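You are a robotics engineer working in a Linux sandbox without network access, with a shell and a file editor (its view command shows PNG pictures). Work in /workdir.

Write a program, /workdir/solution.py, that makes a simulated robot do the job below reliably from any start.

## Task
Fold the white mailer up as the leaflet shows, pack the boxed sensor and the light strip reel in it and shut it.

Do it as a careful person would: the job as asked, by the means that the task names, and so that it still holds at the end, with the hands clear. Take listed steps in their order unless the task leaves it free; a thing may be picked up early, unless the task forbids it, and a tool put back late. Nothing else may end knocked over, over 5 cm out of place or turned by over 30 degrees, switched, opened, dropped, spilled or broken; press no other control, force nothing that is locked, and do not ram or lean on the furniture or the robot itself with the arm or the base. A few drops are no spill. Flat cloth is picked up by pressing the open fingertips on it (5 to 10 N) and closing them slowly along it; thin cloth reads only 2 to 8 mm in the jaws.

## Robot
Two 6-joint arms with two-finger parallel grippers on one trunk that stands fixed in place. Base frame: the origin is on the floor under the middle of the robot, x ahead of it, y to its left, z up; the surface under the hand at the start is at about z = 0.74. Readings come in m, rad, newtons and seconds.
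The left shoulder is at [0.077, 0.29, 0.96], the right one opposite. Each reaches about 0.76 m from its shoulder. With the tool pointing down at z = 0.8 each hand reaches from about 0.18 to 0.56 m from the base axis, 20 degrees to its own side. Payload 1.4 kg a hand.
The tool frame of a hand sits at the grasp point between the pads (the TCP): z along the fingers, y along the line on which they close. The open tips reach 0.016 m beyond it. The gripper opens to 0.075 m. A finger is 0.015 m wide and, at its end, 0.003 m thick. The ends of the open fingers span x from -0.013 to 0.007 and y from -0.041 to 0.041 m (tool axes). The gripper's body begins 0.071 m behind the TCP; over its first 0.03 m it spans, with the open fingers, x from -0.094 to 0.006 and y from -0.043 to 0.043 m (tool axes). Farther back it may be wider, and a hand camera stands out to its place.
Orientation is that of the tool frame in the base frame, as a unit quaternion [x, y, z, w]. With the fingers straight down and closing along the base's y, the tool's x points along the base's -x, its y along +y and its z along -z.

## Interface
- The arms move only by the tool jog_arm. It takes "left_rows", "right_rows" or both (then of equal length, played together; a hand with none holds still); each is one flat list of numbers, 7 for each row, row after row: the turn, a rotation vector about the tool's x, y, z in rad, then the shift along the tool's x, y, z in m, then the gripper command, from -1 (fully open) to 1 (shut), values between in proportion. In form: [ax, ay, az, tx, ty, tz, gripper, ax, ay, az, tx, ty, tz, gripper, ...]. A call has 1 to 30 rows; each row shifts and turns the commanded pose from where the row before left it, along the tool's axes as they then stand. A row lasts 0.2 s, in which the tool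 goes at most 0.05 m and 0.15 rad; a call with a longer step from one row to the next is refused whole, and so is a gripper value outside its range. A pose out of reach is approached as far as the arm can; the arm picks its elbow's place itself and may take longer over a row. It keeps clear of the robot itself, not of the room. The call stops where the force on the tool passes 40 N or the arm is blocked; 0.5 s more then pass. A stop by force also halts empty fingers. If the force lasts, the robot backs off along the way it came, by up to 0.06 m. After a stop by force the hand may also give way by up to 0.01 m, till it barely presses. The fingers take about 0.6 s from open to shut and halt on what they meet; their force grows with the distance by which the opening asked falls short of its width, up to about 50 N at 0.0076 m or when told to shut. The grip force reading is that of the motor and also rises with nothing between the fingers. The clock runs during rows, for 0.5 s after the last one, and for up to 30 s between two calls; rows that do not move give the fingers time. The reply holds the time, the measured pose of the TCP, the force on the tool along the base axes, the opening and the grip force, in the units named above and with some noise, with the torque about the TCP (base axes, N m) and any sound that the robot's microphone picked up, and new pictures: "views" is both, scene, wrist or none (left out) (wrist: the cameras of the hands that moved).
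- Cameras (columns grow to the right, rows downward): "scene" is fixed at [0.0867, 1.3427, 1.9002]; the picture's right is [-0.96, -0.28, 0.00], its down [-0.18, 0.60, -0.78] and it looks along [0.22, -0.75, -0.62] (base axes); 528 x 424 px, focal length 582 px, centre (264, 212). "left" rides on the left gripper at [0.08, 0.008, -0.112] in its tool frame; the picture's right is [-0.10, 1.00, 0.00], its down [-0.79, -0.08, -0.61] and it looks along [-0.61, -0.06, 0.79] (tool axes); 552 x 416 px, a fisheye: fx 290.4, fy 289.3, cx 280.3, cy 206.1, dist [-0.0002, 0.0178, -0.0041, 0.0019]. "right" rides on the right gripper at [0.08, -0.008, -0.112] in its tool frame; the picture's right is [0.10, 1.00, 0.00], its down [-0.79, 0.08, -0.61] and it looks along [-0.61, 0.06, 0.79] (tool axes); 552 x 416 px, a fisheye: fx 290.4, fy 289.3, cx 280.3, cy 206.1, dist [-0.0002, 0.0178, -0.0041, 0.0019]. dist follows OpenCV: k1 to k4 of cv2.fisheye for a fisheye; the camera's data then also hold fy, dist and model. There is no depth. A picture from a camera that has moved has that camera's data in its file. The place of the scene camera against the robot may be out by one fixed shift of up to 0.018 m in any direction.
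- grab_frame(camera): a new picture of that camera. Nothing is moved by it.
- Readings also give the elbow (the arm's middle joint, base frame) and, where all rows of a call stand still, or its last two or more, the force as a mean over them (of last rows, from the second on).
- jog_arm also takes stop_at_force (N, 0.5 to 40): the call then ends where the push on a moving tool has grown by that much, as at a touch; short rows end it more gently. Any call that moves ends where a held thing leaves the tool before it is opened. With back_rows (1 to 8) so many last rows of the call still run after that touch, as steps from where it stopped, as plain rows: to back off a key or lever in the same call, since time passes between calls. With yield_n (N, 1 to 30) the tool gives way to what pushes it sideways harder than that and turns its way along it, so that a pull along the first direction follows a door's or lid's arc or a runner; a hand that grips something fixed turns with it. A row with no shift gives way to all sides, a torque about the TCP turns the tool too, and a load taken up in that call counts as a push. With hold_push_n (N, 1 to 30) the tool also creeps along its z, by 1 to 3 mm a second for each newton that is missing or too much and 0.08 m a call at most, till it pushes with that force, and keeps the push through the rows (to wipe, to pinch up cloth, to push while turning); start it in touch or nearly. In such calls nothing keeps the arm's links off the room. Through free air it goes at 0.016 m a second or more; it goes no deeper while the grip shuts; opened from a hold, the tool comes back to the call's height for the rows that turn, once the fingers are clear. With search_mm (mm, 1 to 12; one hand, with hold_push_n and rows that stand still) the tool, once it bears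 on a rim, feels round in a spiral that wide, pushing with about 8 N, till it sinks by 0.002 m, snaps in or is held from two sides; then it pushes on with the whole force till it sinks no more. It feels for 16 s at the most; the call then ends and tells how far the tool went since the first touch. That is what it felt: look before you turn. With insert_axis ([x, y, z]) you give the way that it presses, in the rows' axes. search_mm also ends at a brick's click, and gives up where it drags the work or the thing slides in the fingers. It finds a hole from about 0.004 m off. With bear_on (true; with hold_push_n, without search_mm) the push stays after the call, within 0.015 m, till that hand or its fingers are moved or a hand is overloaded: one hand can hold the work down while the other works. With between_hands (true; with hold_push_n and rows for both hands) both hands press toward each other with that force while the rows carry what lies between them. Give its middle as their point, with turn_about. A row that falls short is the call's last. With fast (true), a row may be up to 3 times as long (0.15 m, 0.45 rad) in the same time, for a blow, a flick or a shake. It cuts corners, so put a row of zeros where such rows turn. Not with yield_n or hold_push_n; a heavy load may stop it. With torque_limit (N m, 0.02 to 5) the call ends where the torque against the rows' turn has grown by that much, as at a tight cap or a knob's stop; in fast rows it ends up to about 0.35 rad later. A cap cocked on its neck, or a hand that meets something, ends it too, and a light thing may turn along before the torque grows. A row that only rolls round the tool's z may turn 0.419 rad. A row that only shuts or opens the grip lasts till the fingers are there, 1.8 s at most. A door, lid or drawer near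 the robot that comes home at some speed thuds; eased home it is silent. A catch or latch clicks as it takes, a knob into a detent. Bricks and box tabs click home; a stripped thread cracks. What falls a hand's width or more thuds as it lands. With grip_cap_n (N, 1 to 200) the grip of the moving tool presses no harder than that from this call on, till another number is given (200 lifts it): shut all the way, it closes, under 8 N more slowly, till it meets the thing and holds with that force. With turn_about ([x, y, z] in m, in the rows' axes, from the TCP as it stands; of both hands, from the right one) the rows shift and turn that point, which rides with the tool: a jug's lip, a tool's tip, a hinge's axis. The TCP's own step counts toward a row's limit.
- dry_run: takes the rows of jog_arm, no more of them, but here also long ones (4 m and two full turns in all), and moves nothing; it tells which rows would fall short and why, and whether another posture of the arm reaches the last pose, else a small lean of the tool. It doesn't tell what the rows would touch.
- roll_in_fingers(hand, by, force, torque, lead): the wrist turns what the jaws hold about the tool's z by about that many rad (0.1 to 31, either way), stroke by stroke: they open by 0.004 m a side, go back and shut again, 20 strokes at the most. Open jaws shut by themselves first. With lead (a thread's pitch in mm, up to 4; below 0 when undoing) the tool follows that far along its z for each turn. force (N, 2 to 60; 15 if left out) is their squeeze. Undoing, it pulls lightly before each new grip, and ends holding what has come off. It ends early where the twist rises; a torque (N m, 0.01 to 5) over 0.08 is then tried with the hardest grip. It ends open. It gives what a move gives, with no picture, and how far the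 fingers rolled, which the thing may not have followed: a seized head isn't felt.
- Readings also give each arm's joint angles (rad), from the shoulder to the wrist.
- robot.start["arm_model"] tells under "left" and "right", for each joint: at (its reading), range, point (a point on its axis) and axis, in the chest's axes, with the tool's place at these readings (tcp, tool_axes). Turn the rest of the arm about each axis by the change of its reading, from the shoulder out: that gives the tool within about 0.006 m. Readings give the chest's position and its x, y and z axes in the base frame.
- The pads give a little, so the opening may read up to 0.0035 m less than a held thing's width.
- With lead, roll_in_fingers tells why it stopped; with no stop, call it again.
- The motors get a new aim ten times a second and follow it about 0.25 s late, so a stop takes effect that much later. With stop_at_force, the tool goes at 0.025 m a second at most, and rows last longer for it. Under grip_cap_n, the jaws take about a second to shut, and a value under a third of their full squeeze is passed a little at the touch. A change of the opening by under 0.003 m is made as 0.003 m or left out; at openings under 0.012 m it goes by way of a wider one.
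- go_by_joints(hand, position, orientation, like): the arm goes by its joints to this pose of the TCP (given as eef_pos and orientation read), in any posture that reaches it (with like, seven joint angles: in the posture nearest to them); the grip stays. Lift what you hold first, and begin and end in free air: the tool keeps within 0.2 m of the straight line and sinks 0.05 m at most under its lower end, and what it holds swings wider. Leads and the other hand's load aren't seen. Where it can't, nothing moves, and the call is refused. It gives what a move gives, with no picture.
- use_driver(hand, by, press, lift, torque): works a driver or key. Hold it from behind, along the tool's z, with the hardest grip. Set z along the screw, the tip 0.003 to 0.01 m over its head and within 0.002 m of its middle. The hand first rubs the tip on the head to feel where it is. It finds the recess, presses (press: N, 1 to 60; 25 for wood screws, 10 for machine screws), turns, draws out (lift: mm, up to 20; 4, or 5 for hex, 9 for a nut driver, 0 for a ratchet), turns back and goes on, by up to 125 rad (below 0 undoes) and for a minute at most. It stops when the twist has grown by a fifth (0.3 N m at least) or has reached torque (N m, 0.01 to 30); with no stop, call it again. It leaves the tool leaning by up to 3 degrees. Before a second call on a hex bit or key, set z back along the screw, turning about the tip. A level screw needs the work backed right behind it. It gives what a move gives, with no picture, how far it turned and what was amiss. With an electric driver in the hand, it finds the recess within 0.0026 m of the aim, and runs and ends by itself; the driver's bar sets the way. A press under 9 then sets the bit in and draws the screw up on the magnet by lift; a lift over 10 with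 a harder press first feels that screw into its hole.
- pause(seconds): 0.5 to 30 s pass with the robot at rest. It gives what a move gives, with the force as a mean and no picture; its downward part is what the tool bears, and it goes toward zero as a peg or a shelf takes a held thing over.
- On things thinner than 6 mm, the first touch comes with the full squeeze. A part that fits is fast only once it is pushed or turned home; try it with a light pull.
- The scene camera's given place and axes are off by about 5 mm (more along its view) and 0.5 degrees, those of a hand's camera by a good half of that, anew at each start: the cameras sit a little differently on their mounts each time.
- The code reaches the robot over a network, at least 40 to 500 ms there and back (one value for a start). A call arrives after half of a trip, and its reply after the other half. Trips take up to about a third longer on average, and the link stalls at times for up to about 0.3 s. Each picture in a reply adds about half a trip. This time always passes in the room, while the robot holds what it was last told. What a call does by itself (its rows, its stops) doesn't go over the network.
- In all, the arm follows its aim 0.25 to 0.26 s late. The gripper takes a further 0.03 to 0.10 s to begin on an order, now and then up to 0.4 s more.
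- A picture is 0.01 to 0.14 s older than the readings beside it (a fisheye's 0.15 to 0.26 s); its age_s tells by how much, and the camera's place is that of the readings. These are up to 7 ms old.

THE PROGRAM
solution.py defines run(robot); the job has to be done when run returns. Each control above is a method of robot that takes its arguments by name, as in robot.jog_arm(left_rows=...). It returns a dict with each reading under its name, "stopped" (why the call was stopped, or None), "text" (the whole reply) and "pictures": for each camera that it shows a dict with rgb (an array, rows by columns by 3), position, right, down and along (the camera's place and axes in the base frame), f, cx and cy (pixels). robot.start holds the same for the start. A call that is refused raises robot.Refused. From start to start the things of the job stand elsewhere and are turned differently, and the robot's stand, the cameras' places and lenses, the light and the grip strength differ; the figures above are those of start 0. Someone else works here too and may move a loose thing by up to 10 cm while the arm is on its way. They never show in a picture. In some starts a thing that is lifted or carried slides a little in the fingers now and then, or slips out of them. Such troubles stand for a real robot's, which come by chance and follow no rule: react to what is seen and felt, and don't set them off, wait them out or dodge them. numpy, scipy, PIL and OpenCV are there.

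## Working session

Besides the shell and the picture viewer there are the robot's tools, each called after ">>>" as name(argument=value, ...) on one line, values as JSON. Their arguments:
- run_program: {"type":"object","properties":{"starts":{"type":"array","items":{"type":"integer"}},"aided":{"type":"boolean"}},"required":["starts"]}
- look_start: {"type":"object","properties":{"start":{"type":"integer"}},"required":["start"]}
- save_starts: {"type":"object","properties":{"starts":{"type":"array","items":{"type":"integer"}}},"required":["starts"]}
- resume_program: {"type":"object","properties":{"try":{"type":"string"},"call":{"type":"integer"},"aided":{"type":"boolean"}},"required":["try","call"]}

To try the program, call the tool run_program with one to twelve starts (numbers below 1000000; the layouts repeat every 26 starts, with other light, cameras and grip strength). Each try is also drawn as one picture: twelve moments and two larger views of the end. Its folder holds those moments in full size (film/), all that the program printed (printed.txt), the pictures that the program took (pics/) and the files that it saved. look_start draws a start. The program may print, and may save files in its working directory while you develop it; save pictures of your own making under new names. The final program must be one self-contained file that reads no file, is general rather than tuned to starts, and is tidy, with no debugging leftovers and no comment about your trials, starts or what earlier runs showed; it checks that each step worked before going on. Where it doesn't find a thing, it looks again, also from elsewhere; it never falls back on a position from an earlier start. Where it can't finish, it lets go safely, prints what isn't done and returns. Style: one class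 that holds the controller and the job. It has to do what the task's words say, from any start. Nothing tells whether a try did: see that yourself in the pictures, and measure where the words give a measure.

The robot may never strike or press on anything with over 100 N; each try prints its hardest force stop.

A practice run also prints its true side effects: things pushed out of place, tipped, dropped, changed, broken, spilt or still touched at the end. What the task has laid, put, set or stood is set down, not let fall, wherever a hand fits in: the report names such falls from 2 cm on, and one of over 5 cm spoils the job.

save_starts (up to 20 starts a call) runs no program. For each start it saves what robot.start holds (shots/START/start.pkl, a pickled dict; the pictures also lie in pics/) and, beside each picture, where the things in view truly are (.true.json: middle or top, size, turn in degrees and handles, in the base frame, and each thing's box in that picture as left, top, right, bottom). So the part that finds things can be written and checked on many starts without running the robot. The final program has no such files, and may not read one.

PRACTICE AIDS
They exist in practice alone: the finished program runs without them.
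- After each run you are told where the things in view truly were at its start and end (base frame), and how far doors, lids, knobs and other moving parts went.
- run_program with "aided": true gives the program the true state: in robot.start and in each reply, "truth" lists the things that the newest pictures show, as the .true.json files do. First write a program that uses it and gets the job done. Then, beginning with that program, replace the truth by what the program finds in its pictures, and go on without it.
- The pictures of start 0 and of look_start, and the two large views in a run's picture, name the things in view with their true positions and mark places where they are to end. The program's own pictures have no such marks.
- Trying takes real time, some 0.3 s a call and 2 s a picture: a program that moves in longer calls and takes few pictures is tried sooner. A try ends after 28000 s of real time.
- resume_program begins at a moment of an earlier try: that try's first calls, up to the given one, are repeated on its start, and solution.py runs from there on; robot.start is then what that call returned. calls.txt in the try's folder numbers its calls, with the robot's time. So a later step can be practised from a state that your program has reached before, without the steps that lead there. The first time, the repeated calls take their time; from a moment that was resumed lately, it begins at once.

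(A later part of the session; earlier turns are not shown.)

```bash
cd /workdir; cat src/b_core.py
```

```text
class Unfinished(Exception):
    """A step of the job could not be done."""


class MailerJob:
    def __init__(self, robot):
        self.robot = robot
        self.reading = robot.start
        self.state = np.zeros(STATE_SIZE)
        self.state[:2] = 420, 0
        self.cov = np.diag(np.r_[300, 300, 3, np.full(len(PANELS) - 1, 0.003), ARM_SPREAD, ARM_SPREAD] ** 2)
        self.last_posture = {s: np.zeros(6) for s in HAND}
        self.white = {s: None for s in HAND}
        self.table_edge, self.table_end = 280.0, 1000.0
        self.items, self.packed, self.locked, self.clicks = {}, set(), set(), 0
        self.loose = {ANGLE[panel] for panel in PANELS[1:]}
        self.command = {s: self.read_pose(s) for s in HAND}
        self.aim = dict(self.command)
        self.lag = {s: LAG.copy() for s in HAND}
        self.rising = {s: np.zeros(6, int) for s in HAND}
        self.load = {s: np.zeros(3) for s in HAND}
        self.point = {s: TIP for s in HAND}
        self.jaws = {s: 75.0 for s in HAND}
        self.strayed = set()
        self.touched = False

    # ---------------------------------------------------------------- where things are

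    def read_pose(self, s):
        return (np.array(self.reading[HAND[s] + "_eef_pos"]) * 1000,
                Rotation.from_quat(self.reading[HAND[s] + "_orientation"]).as_matrix())

    def read_joints(self, s):
        return inverse(s, *self.read_pose(s))[0]

    def gap(self, s):
        return self.reading[HAND[s] + "_finger_gap"] * 1000

    def nearness(self, s, q):
        """How much of what was learnt at the last posture still holds at this one."""
        return np.exp(-np.linalg.norm(q - self.last_posture[s]) / 0.6)

    def error_basis(self, s, q):
        """Change of the true joint angles with the first entries of the arm's state."""
        tcp, axes, points, joints = forward(s, q)
        levers = np.cross(joints, tcp + axes @ [-30, 0, -110] - points)[:, 2]
        motion = np.r_[np.cross(joints, [400, 0, TABLE] - points).T / 300, joints.T]
        stand = np.linalg.solve(motion.T @ motion + 1e-3 * np.eye(6), motion.T) / [300, 300, 300, 1, 1, 1]
        return np.c_[np.eye(6), self.nearness(s, q) * np.eye(6), np.diag(levers), stand]

    def joint_error(self, s, q, rising, state):
        """True less read joint angles."""
        return self.error_basis(s, q) @ state[ARM[s] + JOINTS] - BACKLASH * (2 * rising - 1)

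    def arrive(self, s, q):
        """Carries the share of the joint errors that depends on the posture over to a new one."""
        keep, local = 0.9 * self.nearness(s, q), ARM[s] + WOBBLE
        self.state[local] *= keep
        self.cov[local, :] *= keep
        self.cov[:, local] *= keep
        self.doubt(local, ARM_SPREAD[WOBBLE] * np.sqrt(1 - keep ** 2))
        self.last_posture[s] = q

    def learn(self, rows, misses, noise):
        """Kalman update with measurements that depend on the state by these rows."""
        gain = self.cov @ rows.T @ np.linalg.inv(rows @ self.cov @ rows.T + noise ** 2 * np.eye(len(rows)))
        self.state += gain @ misses
        self.cov = self.cov - gain @ rows @ self.cov

    def true_arm(self, s):
        q = self.read_joints(s)
        return forward(s, q + self.joint_error(s, q, self.rising[s], self.state))

    def frame(self):
        """Origin and axes of the mailer frame."""
        return np.array([self.state[0], self.state[1], TABLE]), turn(self.state[2] * Z)

    def where(self, s):
        """The hand's working point in the mailer frame."""
        tcp, axes = self.true_arm(s)[:2]
        origin, heading = self.frame()
        return (tcp + axes @ self.point[s] - origin) @ heading

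    def angle(self, panel):
        return np.degrees(self.state[ANGLE[panel]])

    def doubt(self, indices, spread):
        """Makes parts of the state less certain."""
        self.cov[indices, indices] += np.square(spread)

    def forget(self, indices, values, spread):
        """Starts parts of the state afresh."""
        self.state[indices] = values
        self.cov[indices, :] = self.cov[:, indices] = 0
        self.doubt(indices, spread)

    # ---------------------------------------------------------------- seeing

    def take_view(self, s):
        """A picture of a hand's camera, split into white, green and brown, with the arm's posture."""
        picture = self.robot.grab_frame(camera=HAND[s])["pictures"][HAND[s]]
        return self.make_view(s, picture)

    def make_view(self, s, picture):
        rgb = picture["rgb"].astype(np.float32)
        tcp, axes = self.read_pose(s)
        left, _, right = np.linalg.svd(np.c_[picture["right"], picture["down"], picture["along"]])
        q = self.read_joints(s)
        view = dict(s=s, picture=picture, q=q, rising=self.rising[s].copy(), gap=self.gap(s),
                    eye=(np.array(picture["position"]) * 1000 - tcp) @ axes, axes=axes.T @ left @ right)
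        lens, eye, camera = self.camera(view, self.state)[:3]
        hidden = np.zeros(rgb.shape[:2], np.uint8)
        for hand in HAND:
            tcp, axes = self.true_arm(hand)[:2]
            for part in hand_parts(self.gap(hand))[:5 if hand == s else None]:
                corners = part @ axes.T + tcp
                if ((corners - eye) @ camera[:, 2]).max() > 20:
                    outline = project(lens, eye, camera, (corners[:, None] + corners).reshape(-1, 3) / 2)
                    cv2.fillConvexPoly(hidden, cv2.convexHull(np.round(outline).astype(np.int32)), 1)
        hidden = cv2.dilate(hidden, np.ones((15, 15), np.uint8))
        hidden[:3] = hidden[-3:] = hidden[:, :3] = hidden[:, -3:] = 1
        smooth = cv2.GaussianBlur(rgb, (0, 0), 1.5)
        table = (smooth[..., 1] > 1.25 * smooth[..., 0]) & (smooth[..., 1] > 0.98 * smooth[..., 2]) & (hidden == 0)
        if self.white[s] is None:
            bright = smooth.min(2) > 0.75 * np.percentile(smooth.min(2), 99)
            self.white[s] = unit(np.median(smooth[bright], axis=0))
        green = np.median(smooth[table], axis=0) if table.sum() > 500 else 160 * self.white[s] * [0.68, 1.04, 0.9]
        level = green[1] / self.white[s][1]
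        colours = np.array([self.white[s] * 2 * level, green, self.white[s] * level * [1.5, 1.15, 0.75]])
        mix = cv2.GaussianBlur((rgb @ np.linalg.inv(colours)).astype(np.float32), (0, 0), 0.8)
        view.update(rgb=smooth / (self.white[s] * 2 * level), hidden=hidden.astype(np.float32),
                    white=mix[..., 0].copy(), green=mix[..., 1].copy(), brown=mix[..., 2].copy())
        return view

    def camera(self, view, state):
        """Lens, place and axes of a view's camera, the tool's axes and place, and the arm's joint axes."""
        s, picture = view["s"], view["picture"]
        tcp, axes, points, joints = forward(s, view["q"] + self.joint_error(s, view["q"], view["rising"], state))
        mount, optics = state[ARM[s] + MOUNT], state[ARM[s] + LENS]
        lens = dict(dist=picture["dist"], focus=np.array([picture["f"], picture["fy"]]) * (1 + optics[0]),
                    centre=[picture["cx"], picture["cy"]] + optics[1:])
        return lens, tcp + axes @ (view["eye"] + mount[:3]), axes @ turn(mount[3:]) @ view["axes"], axes, tcp, points, joints

    def expected_edges(self, view, state):
        """The mailer's outline against the table and its visible brown cut edges, as the state has them."""
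        lens, eye, camera = self.camera(view, state)[:3]
        rots, shifts = place_panels(state)
        own = rots[EDGE_PANEL]
        points = np.einsum("nij,nj->ni", own, EDGE_POINT) + shifts[EDGE_PANEL]
        outward, face = np.einsum("nij,nj->ni", own, EDGE_NORMAL), own[:, :, 2]
        along, sight = np.cross(face, outward), unit(points - eye)
        across = unit(np.cross(along, sight))
        across *= np.where((across * outward).sum(1) < 0, -1, 1)[:, None]
        border = points + across * CARD / 2 * np.where(EDGE_CUT, abs((across * face).sum(1)), 1)[:, None]
        seen = nearest_card(rots, shifts, eye, points) > 1 - 4 / np.linalg.norm(points - eye, axis=1)
        seen &= abs((along * sight).sum(1)) < 0.93
        free = np.isinf(nearest_card(rots, shifts, eye, np.vstack([border + 2 * across, border + 5 * across])))
        outline = seen & free.reshape(2, -1).all(0) & (sight[:, 2] < -0.15)
        rim = seen & EDGE_CUT & ((outward * sight).sum(1) < -0.3)
        rim &= nearest_card(rots, shifts, eye, points + 4 * outward) > 1 - 4 / np.linalg.norm(points - eye, axis=1)
        index = np.r_[np.flatnonzero(outline), np.flatnonzero(rim)]
        points = np.vstack([border[outline], points[rim]])
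        pixels, ahead, aside = project(lens, eye, camera, points + np.array([0 * points, along[index], across[index]]))
        tangent = unit(ahead - pixels)
        normal = tangent[:, ::-1] * [1, -1]
        scale = ((aside - pixels) * normal).sum(1)
        keep = pick(view["hidden"], pixels[None])[0] < 0.5 if len(index) else np.zeros(0, bool)
        edges = dict(point=points, pixel=pixels, tangent=tangent, normal=normal * np.sign(scale)[:, None], scale=abs(scale),
                     across=across[index], panel=EDGE_PANEL[index], rim=np.arange(len(index)) >= outline.sum())
        return {key: value[keep] for key, value in edges.items()}

    @staticmethod
    def edge_response(view, edges, reach):
        """How much the picture looks like each edge, at half pixel steps across it."""
        steps = np.arange(-2 * reach - 10, 2 * reach + 11) / 2
        pixels = edges["pixel"][:, None] + steps[:, None] * edges["normal"][:, None]
        along = [pixels + k * edges["tangent"][:, None] for k in (-2, 0, 2)]
        green, brown, white = (sum(pick(view[key], p) for p in along) / 3 for key in ("green", "brown", "white"))
        card = white + 0.7 * brown

        def at(profile, *shifts):
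            return sum(profile[:, 10 + k:profile.shape[1] - 10 + k] for k in shifts) / len(shifts)

        table = at(green, 7, 10) / np.maximum(at(green, 7, 10) + at(card, 7, 10), 0.15)
        shaded = (at(card, -3, -5) - at(card, 3, 5)) / (np.maximum(at(card, -4), at(card, -9)) + 0.1).clip(0.25)
        step = np.maximum(at(green, 3, 5) - at(green, -3, -5), 0.6 * shaded * np.clip(4 * table - 2, 0, 1))
        ridge = at(brown, -2, 0, 2) - np.maximum(at(brown, -10), at(brown, 10))
        response = np.where(edges["rim"][:, None], 1.5 * ridge, step)
        return steps[10:-10], response * (pick(view["hidden"], pixels)[:, 10:-10] < 0.5)

    def edge_jacobian(self, view, state, points, normals, push, panels=None):
        """Change with the state of where points show, along pixel normals; push is its gradient with respect to each point."""
        lens, eye, camera, axes, _, joint_points, joints = self.camera(view, state)
        rows, arm = np.zeros((len(points), STATE_SIZE)), ARM[view["s"]]
        moment = np.cross(points, push)

        def swing(pivots, directions):
            return moment @ directions.T + push @ np.cross(pivots, directions).T

        rows[:, arm + MOUNT] = -np.c_[push @ axes, swing(np.tile(eye, (3, 1)), axes.T)]
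        rows[:, arm + LENS] = np.c_[((project(lens, eye, camera, points) - lens["centre"]) * normals).sum(1), normals]
        if panels is not None:
            rots, shifts = place_panels(state)
            creases = np.einsum("kij,kj->ki", rots, CREASE)
            creases[0] = Z
            rows[:, :2] = push[:, :2]
            rows[:, 2:2 + len(PANELS)] = swing(np.einsum("kij,kj->ki", rots, PIVOT) + shifts, creases) * MOVED_BY[panels]
            rows[:, arm + JOINTS] = -swing(joint_points, joints) @ self.error_basis(view["s"], view["q"])
        return rows

    def fit(self, view, start, reaches=(14, 9, 6, 4, 3)):
        """Fits the state to a view. Gives the state, its covariance, and the edges with whether each was found."""
        state, cov = start.copy(), self.cov
        scale = np.sqrt(np.diag(self.cov))
        prior = np.linalg.inv(self.cov / np.outer(scale, scale))
        for reach in reaches:
            edges = self.expected_edges(view, state)
            edges["found"] = np.zeros(len(edges["rim"]), bool)
            if len(edges["rim"]) < 10:
                break
            steps, response = self.edge_response(view, edges, reach)
            best = np.clip((response * (1 - 0.4 * (steps / reach) ** 2)).argmax(1), 1, len(steps) - 2)
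            before, peak, after = (response[np.arange(len(best)), best + k] for k in (-1, 0, 1))
            offset = steps[best] + np.clip(0.25 * (before - after) / np.minimum(before - 2 * peak + after, -1e-6), -0.5, 0.5)
            valid = (peak > 0.25) & (abs(offset) < reach - 0.4)
            rows = scale * self.edge_jacobian(view, state, edges["point"], edges["normal"],
                                              edges["across"] * edges["scale"][:, None], edges["panel"])
            noise = np.hypot(1.0, 0.8 * edges["scale"]) * max(1, reach / 4)
            miss = offset
            for tolerance in (reach / 2, reach / 3, reach / 4):
                weight = valid / (1 + (miss / max(tolerance, 0.8)) ** 2) / noise ** 2
                information = prior + rows.T @ (rows * weight[:, None])
                change = np.linalg.solve(information, rows.T @ (weight * offset) + prior @ ((self.state - state) / scale))
                miss = offset - rows @ change
            state += change * scale
            cov = np.linalg.inv(information) * np.outer(scale, scale)
            edges["found"] = valid & (abs(miss) < np.maximum(1.3, 0.9 * edges["scale"]))
        return state, cov, edges

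    def match(self, view, state):
        """Evidence for a state: the edges that show, less some for those that don't. Edges that coincide count once."""
        edges = self.expected_edges(view, state)
        if not len(edges["rim"]):
            return 0.0
        crowd = np.exp(-cdist(edges["pixel"], edges["pixel"], "sqeuclidean") / 12).sum(1)
        return float(((np.clip(self.edge_response(view, edges, 3)[1].max(1) / 0.5, 0, 1) - 0.4) / crowd).sum())

    def likely_shifts(self, view, reach=40):
        """The changes of the mailer's pose by which most edges fall on something like them, best first."""
        edges = self.expected_edges(view, self.state)
        if len(edges["rim"]) < 10:
            return []
        rows = self.edge_jacobian(view, self.state, edges["point"], edges["normal"], edges["across"] * edges["scale"][:, None], edges["panel"])
        response = cv2.dilate(np.clip(self.edge_response(view, edges, reach)[1] / 0.5, 0, 1).astype(np.float32), np.ones((1, 9)))
        shifts = np.mgrid[-30:31:3, -30:31:3, -0.18:0.19:0.03].reshape(3, -1).T
        offsets = np.clip(np.round(2 * (shifts @ rows[:, POSE].T + reach)), 0, 4 * reach).astype(int)
        score = response[np.arange(len(rows)), offsets].mean(1) - 0.0015 * np.linalg.norm(shifts * [1, 1, 150], axis=1)
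        best = shifts[score.argmax()]
        return [best, shifts[np.where(np.linalg.norm((shifts - best) * [1, 1, 150], axis=1) > 12, score, -1).argmax()]]

    def calibrate_camera(self, views):
        """Finds the open fingertips in some views of one hand, which ties its camera to the tool."""
        view = views[0]
        for side in (1, -1):
            lens, eye, camera, axes, tcp = self.camera(view, self.state)[:5]
            tip = tcp + axes @ [7, side * (view["gap"] / 2 + 1.5), 15]
            pixel = project(lens, eye, camera, tip)
            grid = pixel + np.stack(np.meshgrid(*[np.arange(-22, 22, 0.25)] * 2), -1)
            patches = []
            for each in views:
                white, green = pick(each["white"], grid), pick(each["green"], grid)
                dark = np.percentile(white[green < 0.25], 10) if (green < 0.25).any() else 0.3
                light = max(np.percentile(white, 97), 0.8)
                patches.append(green * light / (light - dark) + (white - dark) / (light - dark))
            labels = cv2.connectedComponents((np.median(patches, axis=0) < 0.5).astype(np.uint8))[1]
            rooted = labels[-1][labels[-1] > 0]
            if not len(rooted):
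                return False
            finger = grid[labels == np.bincount(rooted).argmax()]
            end = finger[finger[:, 1] < finger[:, 1].min() + 3]
            if np.ptp(end[:, 0]) > 12 or end[:, 1].min() < pixel[1] - 21:
                return False
            push = (project(lens, eye, camera, tip + np.eye(3)) - pixel).T
            self.learn(self.edge_jacobian(view, self.state, np.array([tip, tip]), np.eye(2), push), end.mean(0) - pixel, 0.5)
        return True

    def table_map(self, view, image, height=0.0, pitch=4.0):
        """An image of a view laid onto the table, rows along x from 0 and columns along y from -700; 0 where unseen."""
        xs, ys = np.meshgrid(np.arange(0, 1000, pitch), np.arange(-700, 700, pitch), indexing="ij")
        pixels = project(*self.camera(view, self.state)[:3], np.stack([xs, ys, 0 * xs + TABLE + height], -1))
        return pick(image.astype(np.float32), pixels) * (pick(view["hidden"], pixels) < 0.5)

    def search_mailer(self, view):
        """Poses at which the card that lies flat fits the picture best, best first."""
        card = (view["white"] > 0.45) & (abs(view["green"]) < 0.35)
        evidence = self.table_map(view, card * 1.0 - (view["green"] > 0.45))
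        inside = cv2.resize(cv2.copyMakeBorder((LABELS >= 0).astype(np.float32), 42, 42, 42, 42, 0), None,
                            fx=0.25, fy=0.25, interpolation=cv2.INTER_AREA)
        shape = inside - 1.5 * (cv2.dilate(inside, np.ones((11, 11), np.uint8)) - inside)
        found = []
        for heading in range(-180, 180, 4):
            score = cv2.filter2D(evidence, -1, cv2.warpAffine(shape, cv2.getRotationMatrix2D((85, 85), heading, 1), (171, 171)),
                                 borderType=cv2.BORDER_CONSTANT)
            row, column = np.unravel_index(score.argmax(), score.shape)
            found.append((score.max(), 4.0 * row, 4.0 * column - 700, np.radians(heading)))
        peaks = [f for i, f in enumerate(found) if f[0] >= max(found[i - 1][0], found[(i + 1) % len(found)][0])]
        return [np.array(f[1:]) for f in sorted(peaks, reverse=True)[:3]]

    # ---------------------------------------------------------------- moving

    def plan(self, s, places, axes=None, force=None, jaws=None, stride=35.0, swing=0.11):
        """Rows that take the hand's working point through places of the mailer frame.

        axes, force (that the hand exerts) and jaws are given once or for each place, and change evenly on the way.
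        The joints' lag and their give under the force are added to the command.
        """
        places = np.reshape(places, (-1, 3)).astype(float)
        origin, heading = self.frame()
        tcp0, axes0 = self.aim[s]
        count = len(places)
        all_axes = np.broadcast_to(axes0 if axes is None else heading @ axes, (count, 3, 3))
        forces = np.broadcast_to(self.load[s] if force is None else np.asarray(force, float) @ heading.T, (count, 3))
        gaps = np.broadcast_to(self.jaws[s] if jaws is None else jaws, (count,))
        if self.load[s].any() or forces.any():
            self.touched = True
            last = inverse(s, tcp0, axes0)[0]
        else:
            last = inverse(s, *self.true_arm(s)[:2])[0]
        rows, place0 = [], tcp0 + axes0 @ self.point[s]
        for place1, axes1, force1, gap1 in zip(origin + places @ heading.T, all_axes, forces, gaps):
            twist = rotvec(axes0.T @ axes1)
            steps = int(max(1, np.ceil(np.linalg.norm(place1 - place0) / stride), np.ceil(np.linalg.norm(twist) / swing)))
            for part in np.arange(1, steps + 1) / steps:
                place, tool_axes = place0 + part * (place1 - place0), axes0 @ turn(part * twist)
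                self.aim[s] = place - tool_axes @ self.point[s], tool_axes
                q = inverse(s, *self.aim[s])[0]
                moved = abs(q - last) > 0.001
                self.rising[s], last = np.where(moved, q > last, self.rising[s]), np.where(moved, q, last)
                points, joints = forward(s, q)[2:]
                give = np.cross(joints, place - points) @ (self.load[s] + part * (force1 - self.load[s])) / STIFFNESS
                command = q - self.joint_error(s, q, self.rising[s], self.state) + self.lag[s][self.rising[s], range(6)] + give
                rows.append(self.order(s, command, self.jaws[s] + part * (gap1 - self.jaws[s])))
            place0, axes0, self.load[s], self.jaws[s] = place1, axes1, force1.copy(), float(gap1)
        return rows

    def order(self, s, q, gap):
        q = np.clip(q, LIMITS[:, 0] + 0.005, LIMITS[:, 1] - 0.005)
        q[2] = max(q[2], FOREARM_BEND + 0.1)
        return (*forward(s, q)[:2], gap)

    def play(self, orders, rest=1, **options):
        """Takes one or both hands through their commanded poses, then rests. Tells whether they ran to the end.

        A stop puts the commands of both hands back to where they are, so the way is taken up again from there.
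        """
        count = max(len(own) for own in orders.values()) + rest
        last = {s: orders[s][-1] if orders.get(s) else (*self.command[s], self.jaws[s]) for s in HAND}
        hands, steps = list(orders), [{s: (orders.get(s, [])[k:] or [last[s]])[0] for s in HAND} for k in range(count)]
        stops = 0
        while steps:
            rows, done = {s: [] for s in hands}, []
            while steps and len(done) < 25:
                moves = {s: (steps[0][s][0] - self.command[s][0], rotvec(self.command[s][1].T @ steps[0][s][1])) for s in hands}
                parts = int(max(max(np.linalg.norm(shift) / 49, np.linalg.norm(twist) / 0.148) for shift, twist in moves.values())) + 1
                for s, (shift, twist) in moves.items():
                    rows[s] += [*twist / parts, *shift @ self.command[s][1] / parts / 1000, 1 - steps[0][s][2] / 37.5]
                    self.command[s] = self.command[s][0] + shift / parts, self.command[s][1] @ turn(twist / parts)
                done.append(steps.pop(0) if parts == 1 else None)
            self.reading = self.robot.jog_arm(**{HAND[s] + "_rows": [float(v) for v in rows[s]] for s in hands}, **options)
            self.clicks += "".join(re.findall(r"heard:.*", self.reading["text"])).count("click")
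            self.strayed |= {s for s in hands if HAND[s] + " hand out of reach" in self.reading["text"]}
            if self.reading["stopped"]:
                self.strayed = set()
                self.command, stops = {s: self.read_pose(s) for s in HAND}, stops + 1
                if "left the tool" not in self.reading["stopped"] or stops > 3:
                    self.aim, self.load = {s: self.true_arm(s)[:2] for s in HAND}, {s: np.zeros(3) for s in HAND}
                    return False
                row = int(re.search(r"row (\d+)", self.reading["stopped"] + " row 1").group(1))
                hands, steps = list(HAND), [step for step in done[row - 1:] if step] + steps or [last]
        return True

    def resync(self, s):
        """After rows that fell short, makes the robot's commanded pose known again. The hand must be in free air."""
        if s in self.strayed:
            tcp, axes = self.read_pose(s)
            self.reading = self.robot.go_by_joints(hand=HAND[s], position=(tcp / 1000).tolist(),
                                                   orientation=Rotation.from_matrix(axes).as_quat().tolist())
            self.command[s], self.strayed = (tcp, axes), self.strayed - {s}

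    def move(self, s, places, axes=None, force=None, jaws=None, stride=35.0, swing=0.11, rest=1):
        return self.play({s: self.plan(s, places, axes, force, jaws, stride, swing)}, rest)

    def hover(self, poses):
        """Takes hands by their joints through free air to poses: place, tool axes and opening."""
        origin, heading = self.frame()
        orders = {}
        for s, (place, axes, gap) in poses.items():
            self.resync(s)
            self.point[s] = TIP
            start, end = inverse(s, *self.aim[s])[0], inverse(s, origin + heading @ (place - axes @ TIP), heading @ axes)[0]
            way = [forward(s, q)[:2] for q in np.linspace(start, end, int(abs(end - start).max() / 0.1) + 2)[1:]]
            orders[s] = self.plan(s, [(tcp + own @ TIP - origin) @ heading for tcp, own in way], [heading.T @ own for _, own in way],
                                  (0, 0, 0), np.linspace(self.jaws[s], gap, len(way) + 1)[1:], stride=45, swing=0.145)
        self.play(orders, rest=2)

    def settle(self, s, place, axes=None, jaws=None, tolerance=1.2, stride=35.0):
        """Moves through free air, then learns the joints' lag from what is missing until the hand is there."""
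        for _ in range(4):
            before = self.read_joints(s)
            self.move(s, place, axes, (0, 0, 0), jaws, stride, rest=2)
            place, axes = np.reshape(place, (-1, 3))[-1], None
            q = self.read_joints(s)
            lag = inverse(s, *self.command[s])[0] - q
            missing = inverse(s, *self.aim[s])[0] - q - self.joint_error(s, q, self.rising[s], self.state)
            for j, up in enumerate(self.rising[s]):
                sign = 2 * up - 1
                if (q[j] - before[j]) * sign > 0.0015:
                    self.lag[s][up, j] += 0.7 * np.clip(lag[j] - self.lag[s][up, j], -0.015, 0.015)
                elif missing[j] * sign > 0.002:
                    self.lag[s][up, j] += 0.002 * sign
            self.lag[s] = np.clip(self.lag[s], LAG - 0.022, LAG + 0.022)
            if np.linalg.norm(self.where(s) - place) < tolerance:
                break

    def set_jaws(self, s, gap, cap=200, rest=3):
        self.jaws[s] = float(gap)
        self.play({s: []}, rest, grip_cap_n=cap)

    def compliance(self, s):
        """How far (mm/N) the working point gives way, in the mailer frame."""
        tcp, axes, points, joints = self.true_arm(s)
        levers = np.cross(joints, tcp + axes @ self.point[s] - points) @ self.frame()[1]
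        return levers.T @ (levers / STIFFNESS[:, None])

    def make_up(self, s, place, extra):
        """The extra force with which the next move makes up for what the working point is short of a place."""
        extra = extra + 0.7 * np.linalg.solve(self.compliance(s) + 0.3 * np.eye(3), place - self.where(s))
        return extra * min(1, 9 / max(np.linalg.norm(extra), 1e-6))

    def follow(self, s, places, axes, forces, jaws=None, finger=0, stride=12.0, within=np.inf):
        """Takes the working point, or one fingertip, through places against a load. Tries up to thrice to get within reach of each."""
        count, extra = len(places), np.zeros(3)
        for place, own, force, gap in zip(places, np.broadcast_to(axes, (count, 3, 3)), np.broadcast_to(forces, (count, 3)),
                                          np.broadcast_to(self.jaws[s] if jaws is None else jaws, count)):
            if finger:
                self.point[s] = TIP + finger * gap / 2 * Y
            for _ in range(3):
                self.move(s, place, own, force + extra, gap, stride, rest=0)
                self.note("follow", place, place - self.where(s), force + extra, trace=s)
                extra = self.make_up(s, place, extra)
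                if np.linalg.norm((place - self.where(s))[:2]) < within:
                    break

    def on_card(self, panel, point, angles={}):
        """Place in the mailer frame of a point given on the flat blank, and the panel's axes (z: its inner face)."""
        state = self.state.copy()
        state[POSE] = 0
        for name, degrees in angles.items():
            state[ANGLE[name]] = np.radians(degrees)
        rot, shift = (each[PANELS.index(panel)] for each in place_panels(state))
        return rot @ point + shift - TABLE * Z, rot
```

```bash
cd /workdir; cat src/z_dev.py; cat src/g_run.py; grep -n "def roll_side" -B30 -A45 old/src_091/d_fold.py | head -150
```

```text
import pickle, os, glob, traceback
np.set_printoptions(precision=1, suppress=True, linewidth=200)
TRUE={'front':'front wall','back':'back wall','lid':'lid','tuck':'tuck flap'}; SHORT={'front':'F','back':'B','lid':'LID','tuck':'TUCK'}
for _s in HAND:
    for _n,_t,_k in (('front ear','front ear','fe'),('back ear','back ear','be'),('outer','outer wall','o'),('top','wall top','t'),('inner','inner wall','i'),('wing','lid wing','w')):
        TRUE[_n,_s]=HAND[_s]+' '+_t; SHORT[_n,_s]=HAND[_s][0].upper()+_k
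class Spy:
    def __init__(s,r,j): s.r=r; s.j=j; s.start=r.start; s.Refused=r.Refused
    def __getattr__(s,n):
        def f(**k):
            o=getattr(s.r,n)(**k); s.j.calls+=1; s.j.soak(o)
            if n=='jog_arm':
                x=[l for l in o['text'].split('\n') if l and not l.startswith(('left_','right_','t:','chest','pictures','stops so')) and 'joints allow' not in l]
                if x or o['stopped']: print('   !!',s.j.calls,str(x)[:170])
            return o
        return f
class Dev(MailerJob):
    def __init__(s,robot):
        s.calls=0; s.truth={}; s.shots=[]; s.fresh=set(); s.quiet=False; s.trace=0; s.peeks=True; s.said={}; s.lastck=-9; s.stop_at=None
        super().__init__(Spy(robot,s))
        if robot.start['t']>0:
            key=lambda f:(round(abs(float(f[12:].split('_')[0])-robot.start['t'])*0.01+abs(float(f[12:-4].split('_')[1])-robot.start['left_eef_pos'][0]),3),-os.path.getmtime(f))
            s.__dict__.update(pickle.load(open(min(glob.glob('/workdir/ck/*.pkl'),key=key),'rb'))); s.quiet=False; s.lastck=s.calls
            for h in list(s.locked): s.lock(h)
        s.soak(robot.start)
    def soak(s,r):
        for t in r.get('truth',[]) or []:
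            n=t['name'].replace('white mailer ',''); s.truth[n]=t; s.fresh.add(n)
        seen={t['name'].replace('white mailer ',''):t for t in r.get('truth',[]) or []}
        for w in('front','back'):
            for h in HAND:
                e=seen.get(TRUE[w+' ear',h])
                if e and TRUE[w] not in seen and 'white mailer' in s.truth:
                    x=np.array(e['axis'])*h*(1 if w=='back' else -1); d=np.radians(s.truth['white mailer']['yaw']+90)
                    s.truth[TRUE[w]]=dict(s.truth.get(TRUE[w],{}),now=np.degrees(np.arctan2(x[2],(x[0]*np.cos(d)+x[1]*np.sin(d))*(1 if w=='back' else -1)))); s.fresh.add(TRUE[w])
    def ck(s,name=''):
        if s.calls==s.lastck: print('==',name); return
        s.reading=s.robot.pause(seconds=0.5); s.lastck=s.calls
        pickle.dump({k:v for k,v in s.__dict__.items() if not callable(v) and k not in('robot','reading','shots','trace','peeks','quiet','stop_at','lastck','said')},open('/workdir/ck/%.2f_%.4f.pkl'%(s.reading['t'],s.reading['left_eef_pos'][0]),'wb'))
        print('== CK',name,s.calls,s.reading['t'])
    def make_view(s,h,pic):
        s.shots.append(dict(cam=HAND[h],pic=pic,tag=str(s.calls),read={k:v for k,v in s.reading.items() if k not in('pictures','truth')},truth=dict(s.truth),fresh=set(s.fresh),state=s.state.copy(),cov=s.cov.copy(),rising={k:v.copy() for k,v in s.rising.items()},white=dict(s.white),touched=s.touched))
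        return super().make_view(h,pic)
    def peek(s,*cams,tag='peek'):
        s.fresh=set()
        for c in cams:
            p=s.robot.grab_frame(camera=HAND.get(c,c))['pictures'][HAND.get(c,c)]
            if c in HAND: w=dict(s.white); s.make_view(c,p); s.white=w
            else: s.shots.append(dict(cam=c,pic=p,tag=str(s.calls)))
        s.show(tag)
    def show(s,tag=''):
        m=s.truth.get('white mailer'); a=[]
        for p,n in TRUE.items():
            e=s.angle(p); t=s.truth[n]['now'] if n in s.fresh else None
            if t is not None:
                bad=tag!='peek' and abs(t-e)>4.5
                if bad or abs(t-s.said.get(p,0))>2.5: a.append('%s=%d'%(SHORT[p],round(t))+('(%d)!'%round(e) if bad else '')); s.said[p]=t
            elif not m and abs(e-s.said.get(p,0))>3.5 and tag!='peek': a.append('%s~%d'%(SHORT[p],round(e))); s.said[p]=e
        err=''
        if m and 'white mailer' in s.fresh:
            h=s.frame()[1]; err='d %s %.1f'%(np.round((np.array(m['centre'])*1000-s.frame()[0])@h+[0,3,0])[:2].astype(int),(m['yaw']+90-np.degrees(s.state[2])+180)%360-180)+(' tilt %d'%m['tilt'] if m['tilt'] else '')
        print('  #%d'%(len(s.shots)-1),tag,' '.join(a),'| %.0f %.0f %.1f'%(*s.state[:2],np.degrees(s.state[2])),err)
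    def look(s,h,spans={},widely=False):
        s.fresh=set(); ok=super().look(h,spans,widely); s.shots[-1].update(spans=spans,ok=ok,after=s.state.copy())
        s.show(HAND[h][0].upper()+('look' if ok else 'LOOKFAIL')); return ok
    def note(s,tag,*v,peek=None,trace=None,side=None,seen=None):
        if seen is not None: s.seen=seen; return
        if s.quiet or (trace and not s.trace): return
        if trace and s.trace==3: side,trace=trace,None
        if trace and s.trace>1: s.fresh=set(); [s.robot.grab_frame(camera=c) for c in ('scene',HAND[-trace])]; tag=' '.join('%s=%d'%(SHORT[p],round(s.truth[n]['now'])) for p,n in TRUE.items() if n in s.fresh and abs(s.truth[n]['now']-s.angle(p))>3)
        if side and s.truth: s.robot.grab_frame(camera=HAND[side]); v=(*v,[s.truth.get(TRUE[p,side],{}).get('now',0) for p in ('outer','top','inner','back ear','front ear')]+[s.truth['back wall']['now']])
        print('  ',tag,*[np.round(x*1.,2) if np.ndim(x)==0 else np.round(x,1) for x in v])
        if peek is not None and s.peeks and s.truth: s.peek(peek)
    def say(s,h): print('  ',HAND[h][0],s.where(h),'F',np.array(s.reading[HAND[h]+'_force'])@s.frame()[1],'g%.1f'%s.gap(h))
def _stage(n):
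    def f(s,*a):
        name=n+(str(a) if a else '').replace(',','')
        s.ck(name)
        assert name!=s.stop_at
        return getattr(MailerJob,n)(s,*a)
    setattr(Dev,n,f)
for _n in('make_room','fold_front','fold_back','fold_ears','fold_side','roll_side','pack','fold_flaps','lower_lid'): _stage(_n)
def rest(j):
    j.fold(); j.fill(); j.shut(); j.retire()
def run(robot):
    import sys
    out=sys.stdout
    if SILENT: sys.stdout=open('log.txt','w',buffering=1)
    j=Dev(robot); end='DONE'
    try: exp(j)
    except AssertionError: end='ASSERT'
    except Unfinished as e: end='UNFINISHED %s'%e; j.peek('scene',1,-1)
    except Exception: end=traceback.format_exc()[-600:]
    finally:
        pickle.dump(j.shots,open('shots.pkl','wb')); print(end)
        if SILENT: sys.stdout=out; print(end,'| looks failed',sum(not x.get('ok',True) for x in j.shots))
SILENT=False

    # ---------------------------------------------------------------- the job

    def prepare(self):
        """Finds everything and clears the room that the blank needs."""
        if not any(self.survey(rise) for rise in (0, 50, -40)):
            raise Unfinished("the flat mailer is not to be seen")
        self.note("table", self.table_edge, self.table_end, *self.items.values())
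        for name in ITEMS:
            self.make_room(name)

    def fold(self):
        self.fold_front()
        if self.angle("back") < 15:
            self.align(self.bench(62), SIDE_GRIPS)
            for s in -1, 1:
                self.hover({-s: self.aside(-s)})
                self.start_fold(("inner", s))
        self.fold_back()
        for s in -1, 1:
            self.fold_ears(s)
        for s in -1, 1:
            self.fold_side(s)

    def retire(self):
        """Lets go of everything and takes both hands out of the way."""
        for s in HAND:
            self.move(s, self.where(s), force=(0, 0, 0), rest=0)
            self.set_jaws(s, min(max(self.gap(s) + 20, self.jaws[s]), 75))
            self.let_go(s, np.clip(130 - self.where(s)[2], 10, 90))
        for s in HAND:
            self.hover({s: self.aside(s)})

    def work(self):
        steps = [("finding the things", self.prepare), ("folding the mailer", self.fold), ("packing it", self.fill), ("shutting it", self.shut)]
        try:
            while steps:
                steps[0][1]()
                steps.pop(0)
        except (Unfinished, self.robot.Refused) as trouble:
            print(f"Stopped because {trouble}. Not done: {', '.join(name for name, _ in steps)}.")
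        self.retire()


def run(robot):
    MailerJob(robot).work()
247-            inner, tilt = np.interp(angle, [0, 40], [45, 10]), np.interp(angle, [14, 74], [15, ROLL_TILT + 3])
248-            place = self.on_card(("inner", s), (-5, s * 178, -1.5), {("outer", s): angle, ("top", s): 0, ("inner", s): inner})[0]
249-            path.append((place, tool(0, tilt, s * (90 - angle - inner)), push * about(X, s * angle) @ Z))
250-        return zip(*path)
251-
252-    def start_side(self, s):
253-        """Lifts the outer wall to upright, from where it springs back half way."""
254-        self.shovel(s, -5, 221, 164, 15, 45)
255-        self.follow(s, *self.side_path(s, [5, 14, 26, 42, 58, 74, 88]))
256-        self.note("peak", peek=-s)
257-        self.follow(s, *self.side_path(s, [66, 44], push=0.4))
258-        self.assume(("outer", s), 42)
259-        self.assume(("inner", s), 19)
260-        self.back_out(s, 75, 25)
261-
262-    def roll_path(self, s, steps):
263-        """Places of the inner fingertip on the inner wall, tool axes, forces and openings.
264-
265-        A step holds the outer, top and inner angle, the distance from the inner crease, the tool's lean, the force, and
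266-        the opening. With no opening given, the other finger holds the outer wall upright.
267-        """
268-        path = []
269-        for outer, top, inner, along, lean, force, gap in steps:
270-            angles = {("outer", s): outer, ("top", s): top, ("inner", s): inner}
271-            place, card = self.on_card(("inner", s), (ROLL_X, s * (163 + along), -1.5), angles)
272-            push = force * (-Z if gap is None else card[:, 2])
273-            gap = (96 - s * place[1]) / np.cos(np.radians(lean)) if gap is None else gap
274-            path.append((place, tool(0, ROLL_TILT, s * lean), push, gap))
275-        return zip(*path)
276-
277:    def roll_side(self, s):
278-        """Raises the outer wall, bends its top over, and sweeps the inner wall down.
279-
280-        The stiff crease on top gives only while the finger pushes close to it. For the sweep the finger slides far out,
281-        since the tabs get over the floor only when they are pushed from close by.
282-        """
283-        raising = [(self.angle(("outer", s)) - 14, 0, 20, 16, 68, 0, 0), (56, 2, 22, 15, 66, 2, 0), (72, 2, 22, 15, 60, 2.2, 20),
284-                   (89, 4, 23, 15, 52, 2.5, 45)]
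285-        bending = [(90, top, inner, 14, 45, force, 45) for top, inner, force in
286-                   ((10, 28, 6), (20, 31, 10), (38, 33, 12), (62, 35, 13), (90, 35, 13))]
287-        sweeping = [(90, *step, None) for step in ((72, 25, 18, 38, 2), (68, 24, 34, 26, 1.5), (68, 24, 50, 18, 1.5), (86, 29, 50, 15, 2),
288-                                                   (97, 39, 49, 11, 2.5), (97, 56, 48, 5, 2), (97, 66, 47, -3, 1))]
289-        places, axes, forces, gaps = self.roll_path(s, raising + bending)
290-        self.point[s] = TIP
291-        self.move(s, [(ROLL_X, s * 250, self.where(s)[2]), places[0] - 50 * axes[0][:, 2], places[0]], axes[0], jaws=0)
292-        self.follow(s, places[1:], axes[1:], forces[1:], gaps[1:], finger=-s)
293-        self.follow(s, *self.roll_path(s, sweeping), finger=-s)
294-
295-    def squeeze_side(self, s):
296-        """Squeezes the inner wall against the outer one, rocking it until its tabs are at their slots, and lets go."""
297-        self.point[s] = TIP
298-        place = np.array([ROLL_X, s * 89, self.where(s)[2]])
299-        self.set_jaws(s, 0, 35, 5)
300-        self.note("squeezed", self.gap(s), self.where(s), side=s)
301-        for lean in -8, 8, -8, 8, -8:
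302-            if self.gap(s) < 12:
303-                break
304-            self.move(s, place, tool(0, ROLL_TILT, s * lean), (0, 0, 0), swing=0.05, rest=2)
305-            self.note("rocked", self.gap(s), self.where(s), side=s)
306-        self.move(s, place, tool(0, ROLL_TILT, -s * 6), -12 * Z, swing=0.05, rest=2)
307-        self.note("leant", self.gap(s), self.where(s), side=s)
308-        self.move(s, place, force=-2 * Z)
309-        self.set_jaws(s, 26, rest=3)
310-        self.note("open", self.gap(s), self.where(s), side=s)
311-        self.move(s, [(ROLL_X, s * 90, 25), (ROLL_X, s * 90, 110)], tool(0, ROLL_TILT), (0, 0, 0), rest=2)
312-
313-    def side_closed(self, s):
314-        """Looks whether a side that was rolled stands closed or has sprung open."""
315-        for ear in "front ear", "back ear":
316-            self.assume((ear, s), 88, 3)
317-        self.doubt(POSE, [4, 4, 0.04])
318-        shapes = np.radians([(90, 82, 98), (52, 58, 48), (50, 28, 68)])
319-        self.refit_from(self.take_view(s), [ANGLE[name, s] for name in ("outer", "top", "inner")], shapes, 0.07)
320-        self.see(s)
321-        return self.angle(("outer", s)) > 80
322-
```

```bash
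cd /workdir; for n in 44 48 27; do echo "#### $n"; sed -n '/CK fold_side(-1)/,$p' runs/093_start$n/log.txt | cut -c1-170 | grep -v '!!' | head -60; done
```

```text
#### 44
== CK fold_side(-1) 345 508.6
   drag 1.19 1.0 [  0 137   0] [   0 -137    0]
   expected [408.3  -0. ] 0.49
  #54 Llook  | 408 -1 0.5 d [19  7] 0.5
  #55 Rlook  | 409 1 0.7 d [18  5] 0.3
  #56 Llook LID=2 | 409 1 0.8 d [18  5] 0.2
   gap 2.4
  #57 Rlook B=86 Lbe=88 | 407 1 2.8 d [19  3] 0.2
   back 86.54 38.0
  #58 Rlook Lbe=88(93)! | 407 0 2.8 d [19  3] 0.2
   land 1.76 [-0.7 -3.3  9.9]
   hover [  -3.5 -236.1    1.3] [ 2.2 -1.3 -1.7]
   peak
  #59 peek Rfe=89 Rbe=89 Ro=85 | 407 1 2.8 d [17  6] -0.8
  #60 Rlook  | 402 3 1.9 d [22  4] 0.1
== CK roll_side(-1) 385 560.8
   squeezed 20.1 [  3.  -82.5  28.7] [90.4 87.8 75.3 90.  90.  86.2]
   rocked 9.9 [ -0.6 -85.1  31.7] [ 90.4  69.6 110.4  90.   90.   86.3]
   leant 8.8 [ -2.8 -84.7  29.6] [ 90.4  69.2 110.8  90.   90.   86.3]
   open 26.2 [ -3.4 -83.5  30.6] [88.8 71.1 93.9 89.4 89.4 86.3]
  #62 Rlook Lbe=92 Rfe=86 Rbe=84 Ro=51 Rt=55(50)! Ri=61(66)! | 407 7 -1.0 d [14  2] 1.0
== CK roll_side(-1) 415 599.2
   squeezed 9.2 [  1.4 -89.8  27.8] [ 90.4  70.3 109.8  90.   89.9  87. ]
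   leant 8.8 [ -4.3 -88.2  27.8] [ 90.4  70.5 109.5  89.9  89.9  87.9]
   open 26.2 [ -5.1 -85.   32. ] [88.6 70.1 92.4 89.4 89.4 87. ]
  #64 Rlook Rt=54(49)! Ri=62(68)! | 403 8 -2.9 d [14  3] 0.9
== CK roll_side(-1) 444 634.9
   squeezed 8.8 [ -0.9 -90.   27.2] [ 90.4  71.9 108.3  89.9  89.9  87.6]
   leant 8.8 [ -5.5 -89.1  27.6] [ 90.4  72.1 108.   89.9  89.9  88.5]
   open 25.8 [ -8.3 -87.9  31.1] [ 89.9  69.5 109.1  89.5  89.5  88.4]
  #66 Rlook Rfe=90 Rbe=90 Ro=90 Rt=70(82)! Ri=109(98)! | 401 7 -3.7 d [14  4] 0.7
   pressed [-12.7 -87.7  63.5] [ 89.8  70.1 108.2  89.5  89.5  87.8]
== CK roll_side(-1) 481 680.4
   squeezed 8.8 [ -3.9 -89.2  23. ] [ 90.3  74.2 106.   89.9  89.9  88.2]
   leant 9.2 [ -5.7 -87.7  21.3] [ 90.4  75.4 104.8  90.   90.   88.3]
   open 26.2 [-18.5 -96.2   6.9] [ 89.7  78.  102.2  89.5  89.5  88.3]
  #68 Rlook F=88 Lbe=95 Rt=79 Ri=100 | 398 6 -4.4 d [14  5] 0.4
   pressed [ -69.1 -124.1    9.9] [89.6 79.7 99.6 89.5 89.5 88.4]
  #71 peek  | 398 6 -4.4 d [14  5] 0.4
UNFINISHED the tabs of the right side do not click home
#### 48
== CK fold_side(-1) 342 476.3
   drag 1.18 1.0 [  0 137   0] [   0 -137    0]
   expected [410.7   0.1] 0.43
  #51 Llook  | 418 -2 0.8 d [14  9] 1.2
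  #52 Rlook  | 419 -1 1.0 d [13  8] 1.0
  #53 Llook  | 418 -1 1.0 d [14  7] 1.0
   gap 2.4
  #54 Rlook B=84 Lbe=89 | 412 1 3.2 d [12  6] 0.8
   back 86.19 38.0
  #55 Rlook B=89 | 412 1 3.4 d [13  6] 0.6
   back 90.5 41.46
  #56 Rlook  | 412 1 3.4 d [13  6] 0.6
   land 0.76 [-4.7 -1.6  8.8]
   hover [  -5.5 -234.1    2.9] [ 0.2 -1.1 -1.7]
   peak
  #57 peek B=86 Rfe=89 Rbe=88 Ro=83 | 412 1 3.3 d [ 9 12] 0.7
  #58 Rlook  | 402 4 4.3 d [18  8] 0.7
== CK roll_side(-1) 386 530.2
   squeezed 20.3 [  5.1 -81.   29.2] [90.4 89.  73.6 90.  90.  86.9]
   rocked 9.8 [ -0.4 -83.5  33.2] [ 90.4  71.  109.1  90.   90.   87.1]
   leant 8.8 [ -2.2 -83.4  30. ] [ 90.4  69.2 110.8  89.9  89.9  87. ]
   open 25.9 [ -1.9 -83.3  31.3] [88.9 71.7 94.6 89.4 89.4 87. ]
  #60 Rlook F=88 Lbe=94 Rfe=86 Rbe=84 Ro=51 Rt=56 Ri=61(51)! | 406 10 1.0 d [8 5] 1.0
== CK roll_side(-1) 416 565.7
   squeezed 9.1 [  3.8 -89.6  29.3] [ 90.4  71.6 108.5  89.9  89.9  87.3]
   leant 9.1 [ -2.7 -89.   29.1] [ 90.4  72.  108.1  90.   90.   87.8]
   open 25.9 [-11.9 -90.5  30.7] [ 89.7  77.2 102.   89.5  89.5  87.3]
  #62 Rlook Rfe=90(85)! Rbe=90 Ro=90 Rt=78 Ri=102 | 400 10 0.3 d [10  6] 0.7
   pressed [-12.4 -88.6  61.6] [90.  90.4 90.1 89.6 89.6 87.3]
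  #64 Rlook Rfe=90(84)! Rt=90(82)! Ri=90(98)! | 397 9 0.8 d [13  6] 0.2
== CK fold_side(1) 456 608.8
  #65 Rlook  | 396 8 0.6 d [13  4] 0.4
   gap 8.8
  #66 Llook  | 407 1 1.0 d [12  7] 0.0
   land 1.06 [-1.4 -0.6  7.7]
   hover [ -2.6 236.    6.4] [ 0.6 -0.  -0.6]
   peak
  #67 peek Lfe=90 Lbe=90 Lo=90 Lt=0 Li=14 | 407 0 1.0 d [13  5] 0.0
  #68 Llook Li=18 | 401 1 0.3 d [19  5] 0.7
== CK roll_side(1) 488 649.1
   squeezed 9.5 [ 3.9 88.1 25.5] [ 90.5  53.2 124.8  90.   90.   87.7]
   leant 8.8 [ 0.7 87.8 23.8] [ 90.4  58.2 121.2  89.9  89.9  88.3]
   open 25.9 [-2.8 86.8 25. ] [ 89.9  47.8 119.9  89.5  89.5  88.3]
  #70 Llook Lfe=86 Lo=51 Lt=29(43)! Li=75(62)! | 409 -0 1.7 d [11  7] 0.3
== CK roll_side(1) 515 680.4
   squeezed 8.8 [ 4.2 87.8 28.8] [ 90.5  56.7 122.7  89.9  89.9  88.3]
   leant 8.4 [ 0.5 88.2 30.1] [ 90.4  58.3 121.2  89.9  89.9  88.3]
   open 26.6 [-2.7 86.7 31.6] [ 89.5  47.  116.8  89.5  89.5  88.3]
  #72 Llook Lt=32(45)! Li=75(63)! | 410 -2 1.5 d [12  8] 0.5
== CK roll_side(1) 544 713.7
   squeezed 8.8 [ 4.4 88.8 29.5] [ 90.5  57.  122.4  89.9  89.9  88.3]
   leant 8.4 [ 0.5 89.  30.9] [ 90.4  58.4 121.1  89.9  89.9  88.3]
   open 26.6 [-4.  87.4 32.9] [ 89.4  46.7 116.1  89.5  89.5  88.3]
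  #74 Llook Lt=32(44)! Li=75(64)! | 412 -1 1.6 d [10  6] 0.4
== CK roll_side(1) 571 743.8
   squeezed 8.8 [ 5.9 88.  29.6] [ 90.5  57.1 122.3  89.9  89.9  88.3]
   leant 8.8 [ 2.7 88.6 30.4] [ 90.4  58.3 121.2  89.9  89.9  88.3]
   open 25.5 [-0.4 85.9 33.4] [ 89.3  47.1 115.4  89.5  89.5  88.3]
  #76 Llook Lt=33(45)! Li=75(64)! Lw=2 | 413 -2 1.4 d [10  7] -0.4
  #79 peek  | 413 -2 1.4 d [10  7] -0.4
#### 27
== CK fold_side(-1) 318 515.3
   drag 1.19 1.0 [  0 137   0] [   0 -137    0]
   expected [410.6   0.1] -0.82
  #49 Llook  | 413 -1 -0.5 d [6 6] 0.5
  #50 Rlook  | 414 1 -0.3 d [5 4] 0.3
  #51 Llook  | 413 1 -0.3 d [6 4] 0.3
   gap 2.2
  #52 Rlook B=85 Lbe=89 | 409 0 1.9 d [5 3] 0.1
   back 86.28 38.0
  #53 Rlook B=89 | 409 -0 1.9 d [5 3] 0.1
   back 90.45 41.33
  #54 Rlook  | 409 -0 1.9 d [5 3] 0.1
   land 0.73 [ 0.7 -2.8 10.7]
   hover [  -5.4 -233.6    0.6] [ 1.9 -0.4 -1.7]
   peak
  #55 peek B=87 Lbe=92 Rbe=89 Ro=83 | 409 0 1.9 d [2 7] 0.1
  #56 Rlook  | 404 3 2.0 d [7 4] -0.0
== CK roll_side(-1) 359 573.5
   squeezed 9.4 [  1.2 -90.   27.3] [ 90.5  55.6 123.5  90.   90.   87.4]
   leant 9.0 [ -5.7 -89.6  26. ] [ 90.4  58.6 120.9  89.9  89.9  87.5]
   open 25.9 [ -7.9 -85.4  29.5] [ 89.4  44.9 117.2  89.5  89.5  87.5]
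  #58 Rlook Rbe=85 Ro=51 Rt=31(44)! Ri=80(65)! | 404 4 -0.2 d [2 1] 0.2
== CK roll_side(-1) 387 613.4
   squeezed 8.6 [ -2.9 -89.5  23.9] [ 90.5  57.5 122.   89.9  89.9  88. ]
   leant 9.0 [ -5.  -89.6  22.5] [ 90.4  58.9 120.6  89.9  89.9  88. ]
   open 26.1 [ -8.4 -85.7  23.2] [ 89.6  47.4 117.5  89.5  89.5  88. ]
  #60 Rlook Rt=33(45)! Ri=80(66)! | 401 5 -1.6 d [2 1] 0.6
== CK roll_side(-1) 416 653.0
   squeezed 8.6 [ -4.6 -89.8  24.3] [ 90.5  57.7 121.8  89.9  89.9  88.3]
   leant 9.1 [ -6.4 -89.7  23.1] [ 90.4  59.5 120.1  90.   90.   88.4]
   open 26.2 [ -9.3 -87.3  22.2] [ 89.8  49.5 117.9  89.5  89.5  88.3]
  #62 Rlook Rt=33(44)! Ri=80(65)! | 399 6 -2.8 d [2 1] 0.8
== CK roll_side(-1) 444 691.2
   squeezed 8.6 [ -0.5 -89.3  25.9] [ 90.5  57.4 122.   89.9  89.9  88.6]
   leant 9.0 [ -2.6 -89.3  24.2] [ 90.4  58.8 120.8  89.9  89.9  88.6]
   open 25.9 [ -9.  -87.3  24.5] [ 89.8  49.  118.4  89.5  89.5  88.5]
  #64 Rlook Lbe=96 Rt=33(55)! Ri=80(51)! | 395 7 -4.7 d [2 1] 0.7
  #67 peek  | 395 7 -4.7 d [2 1] 0.7
UNFINISHED the tabs of the right side do not click home
```

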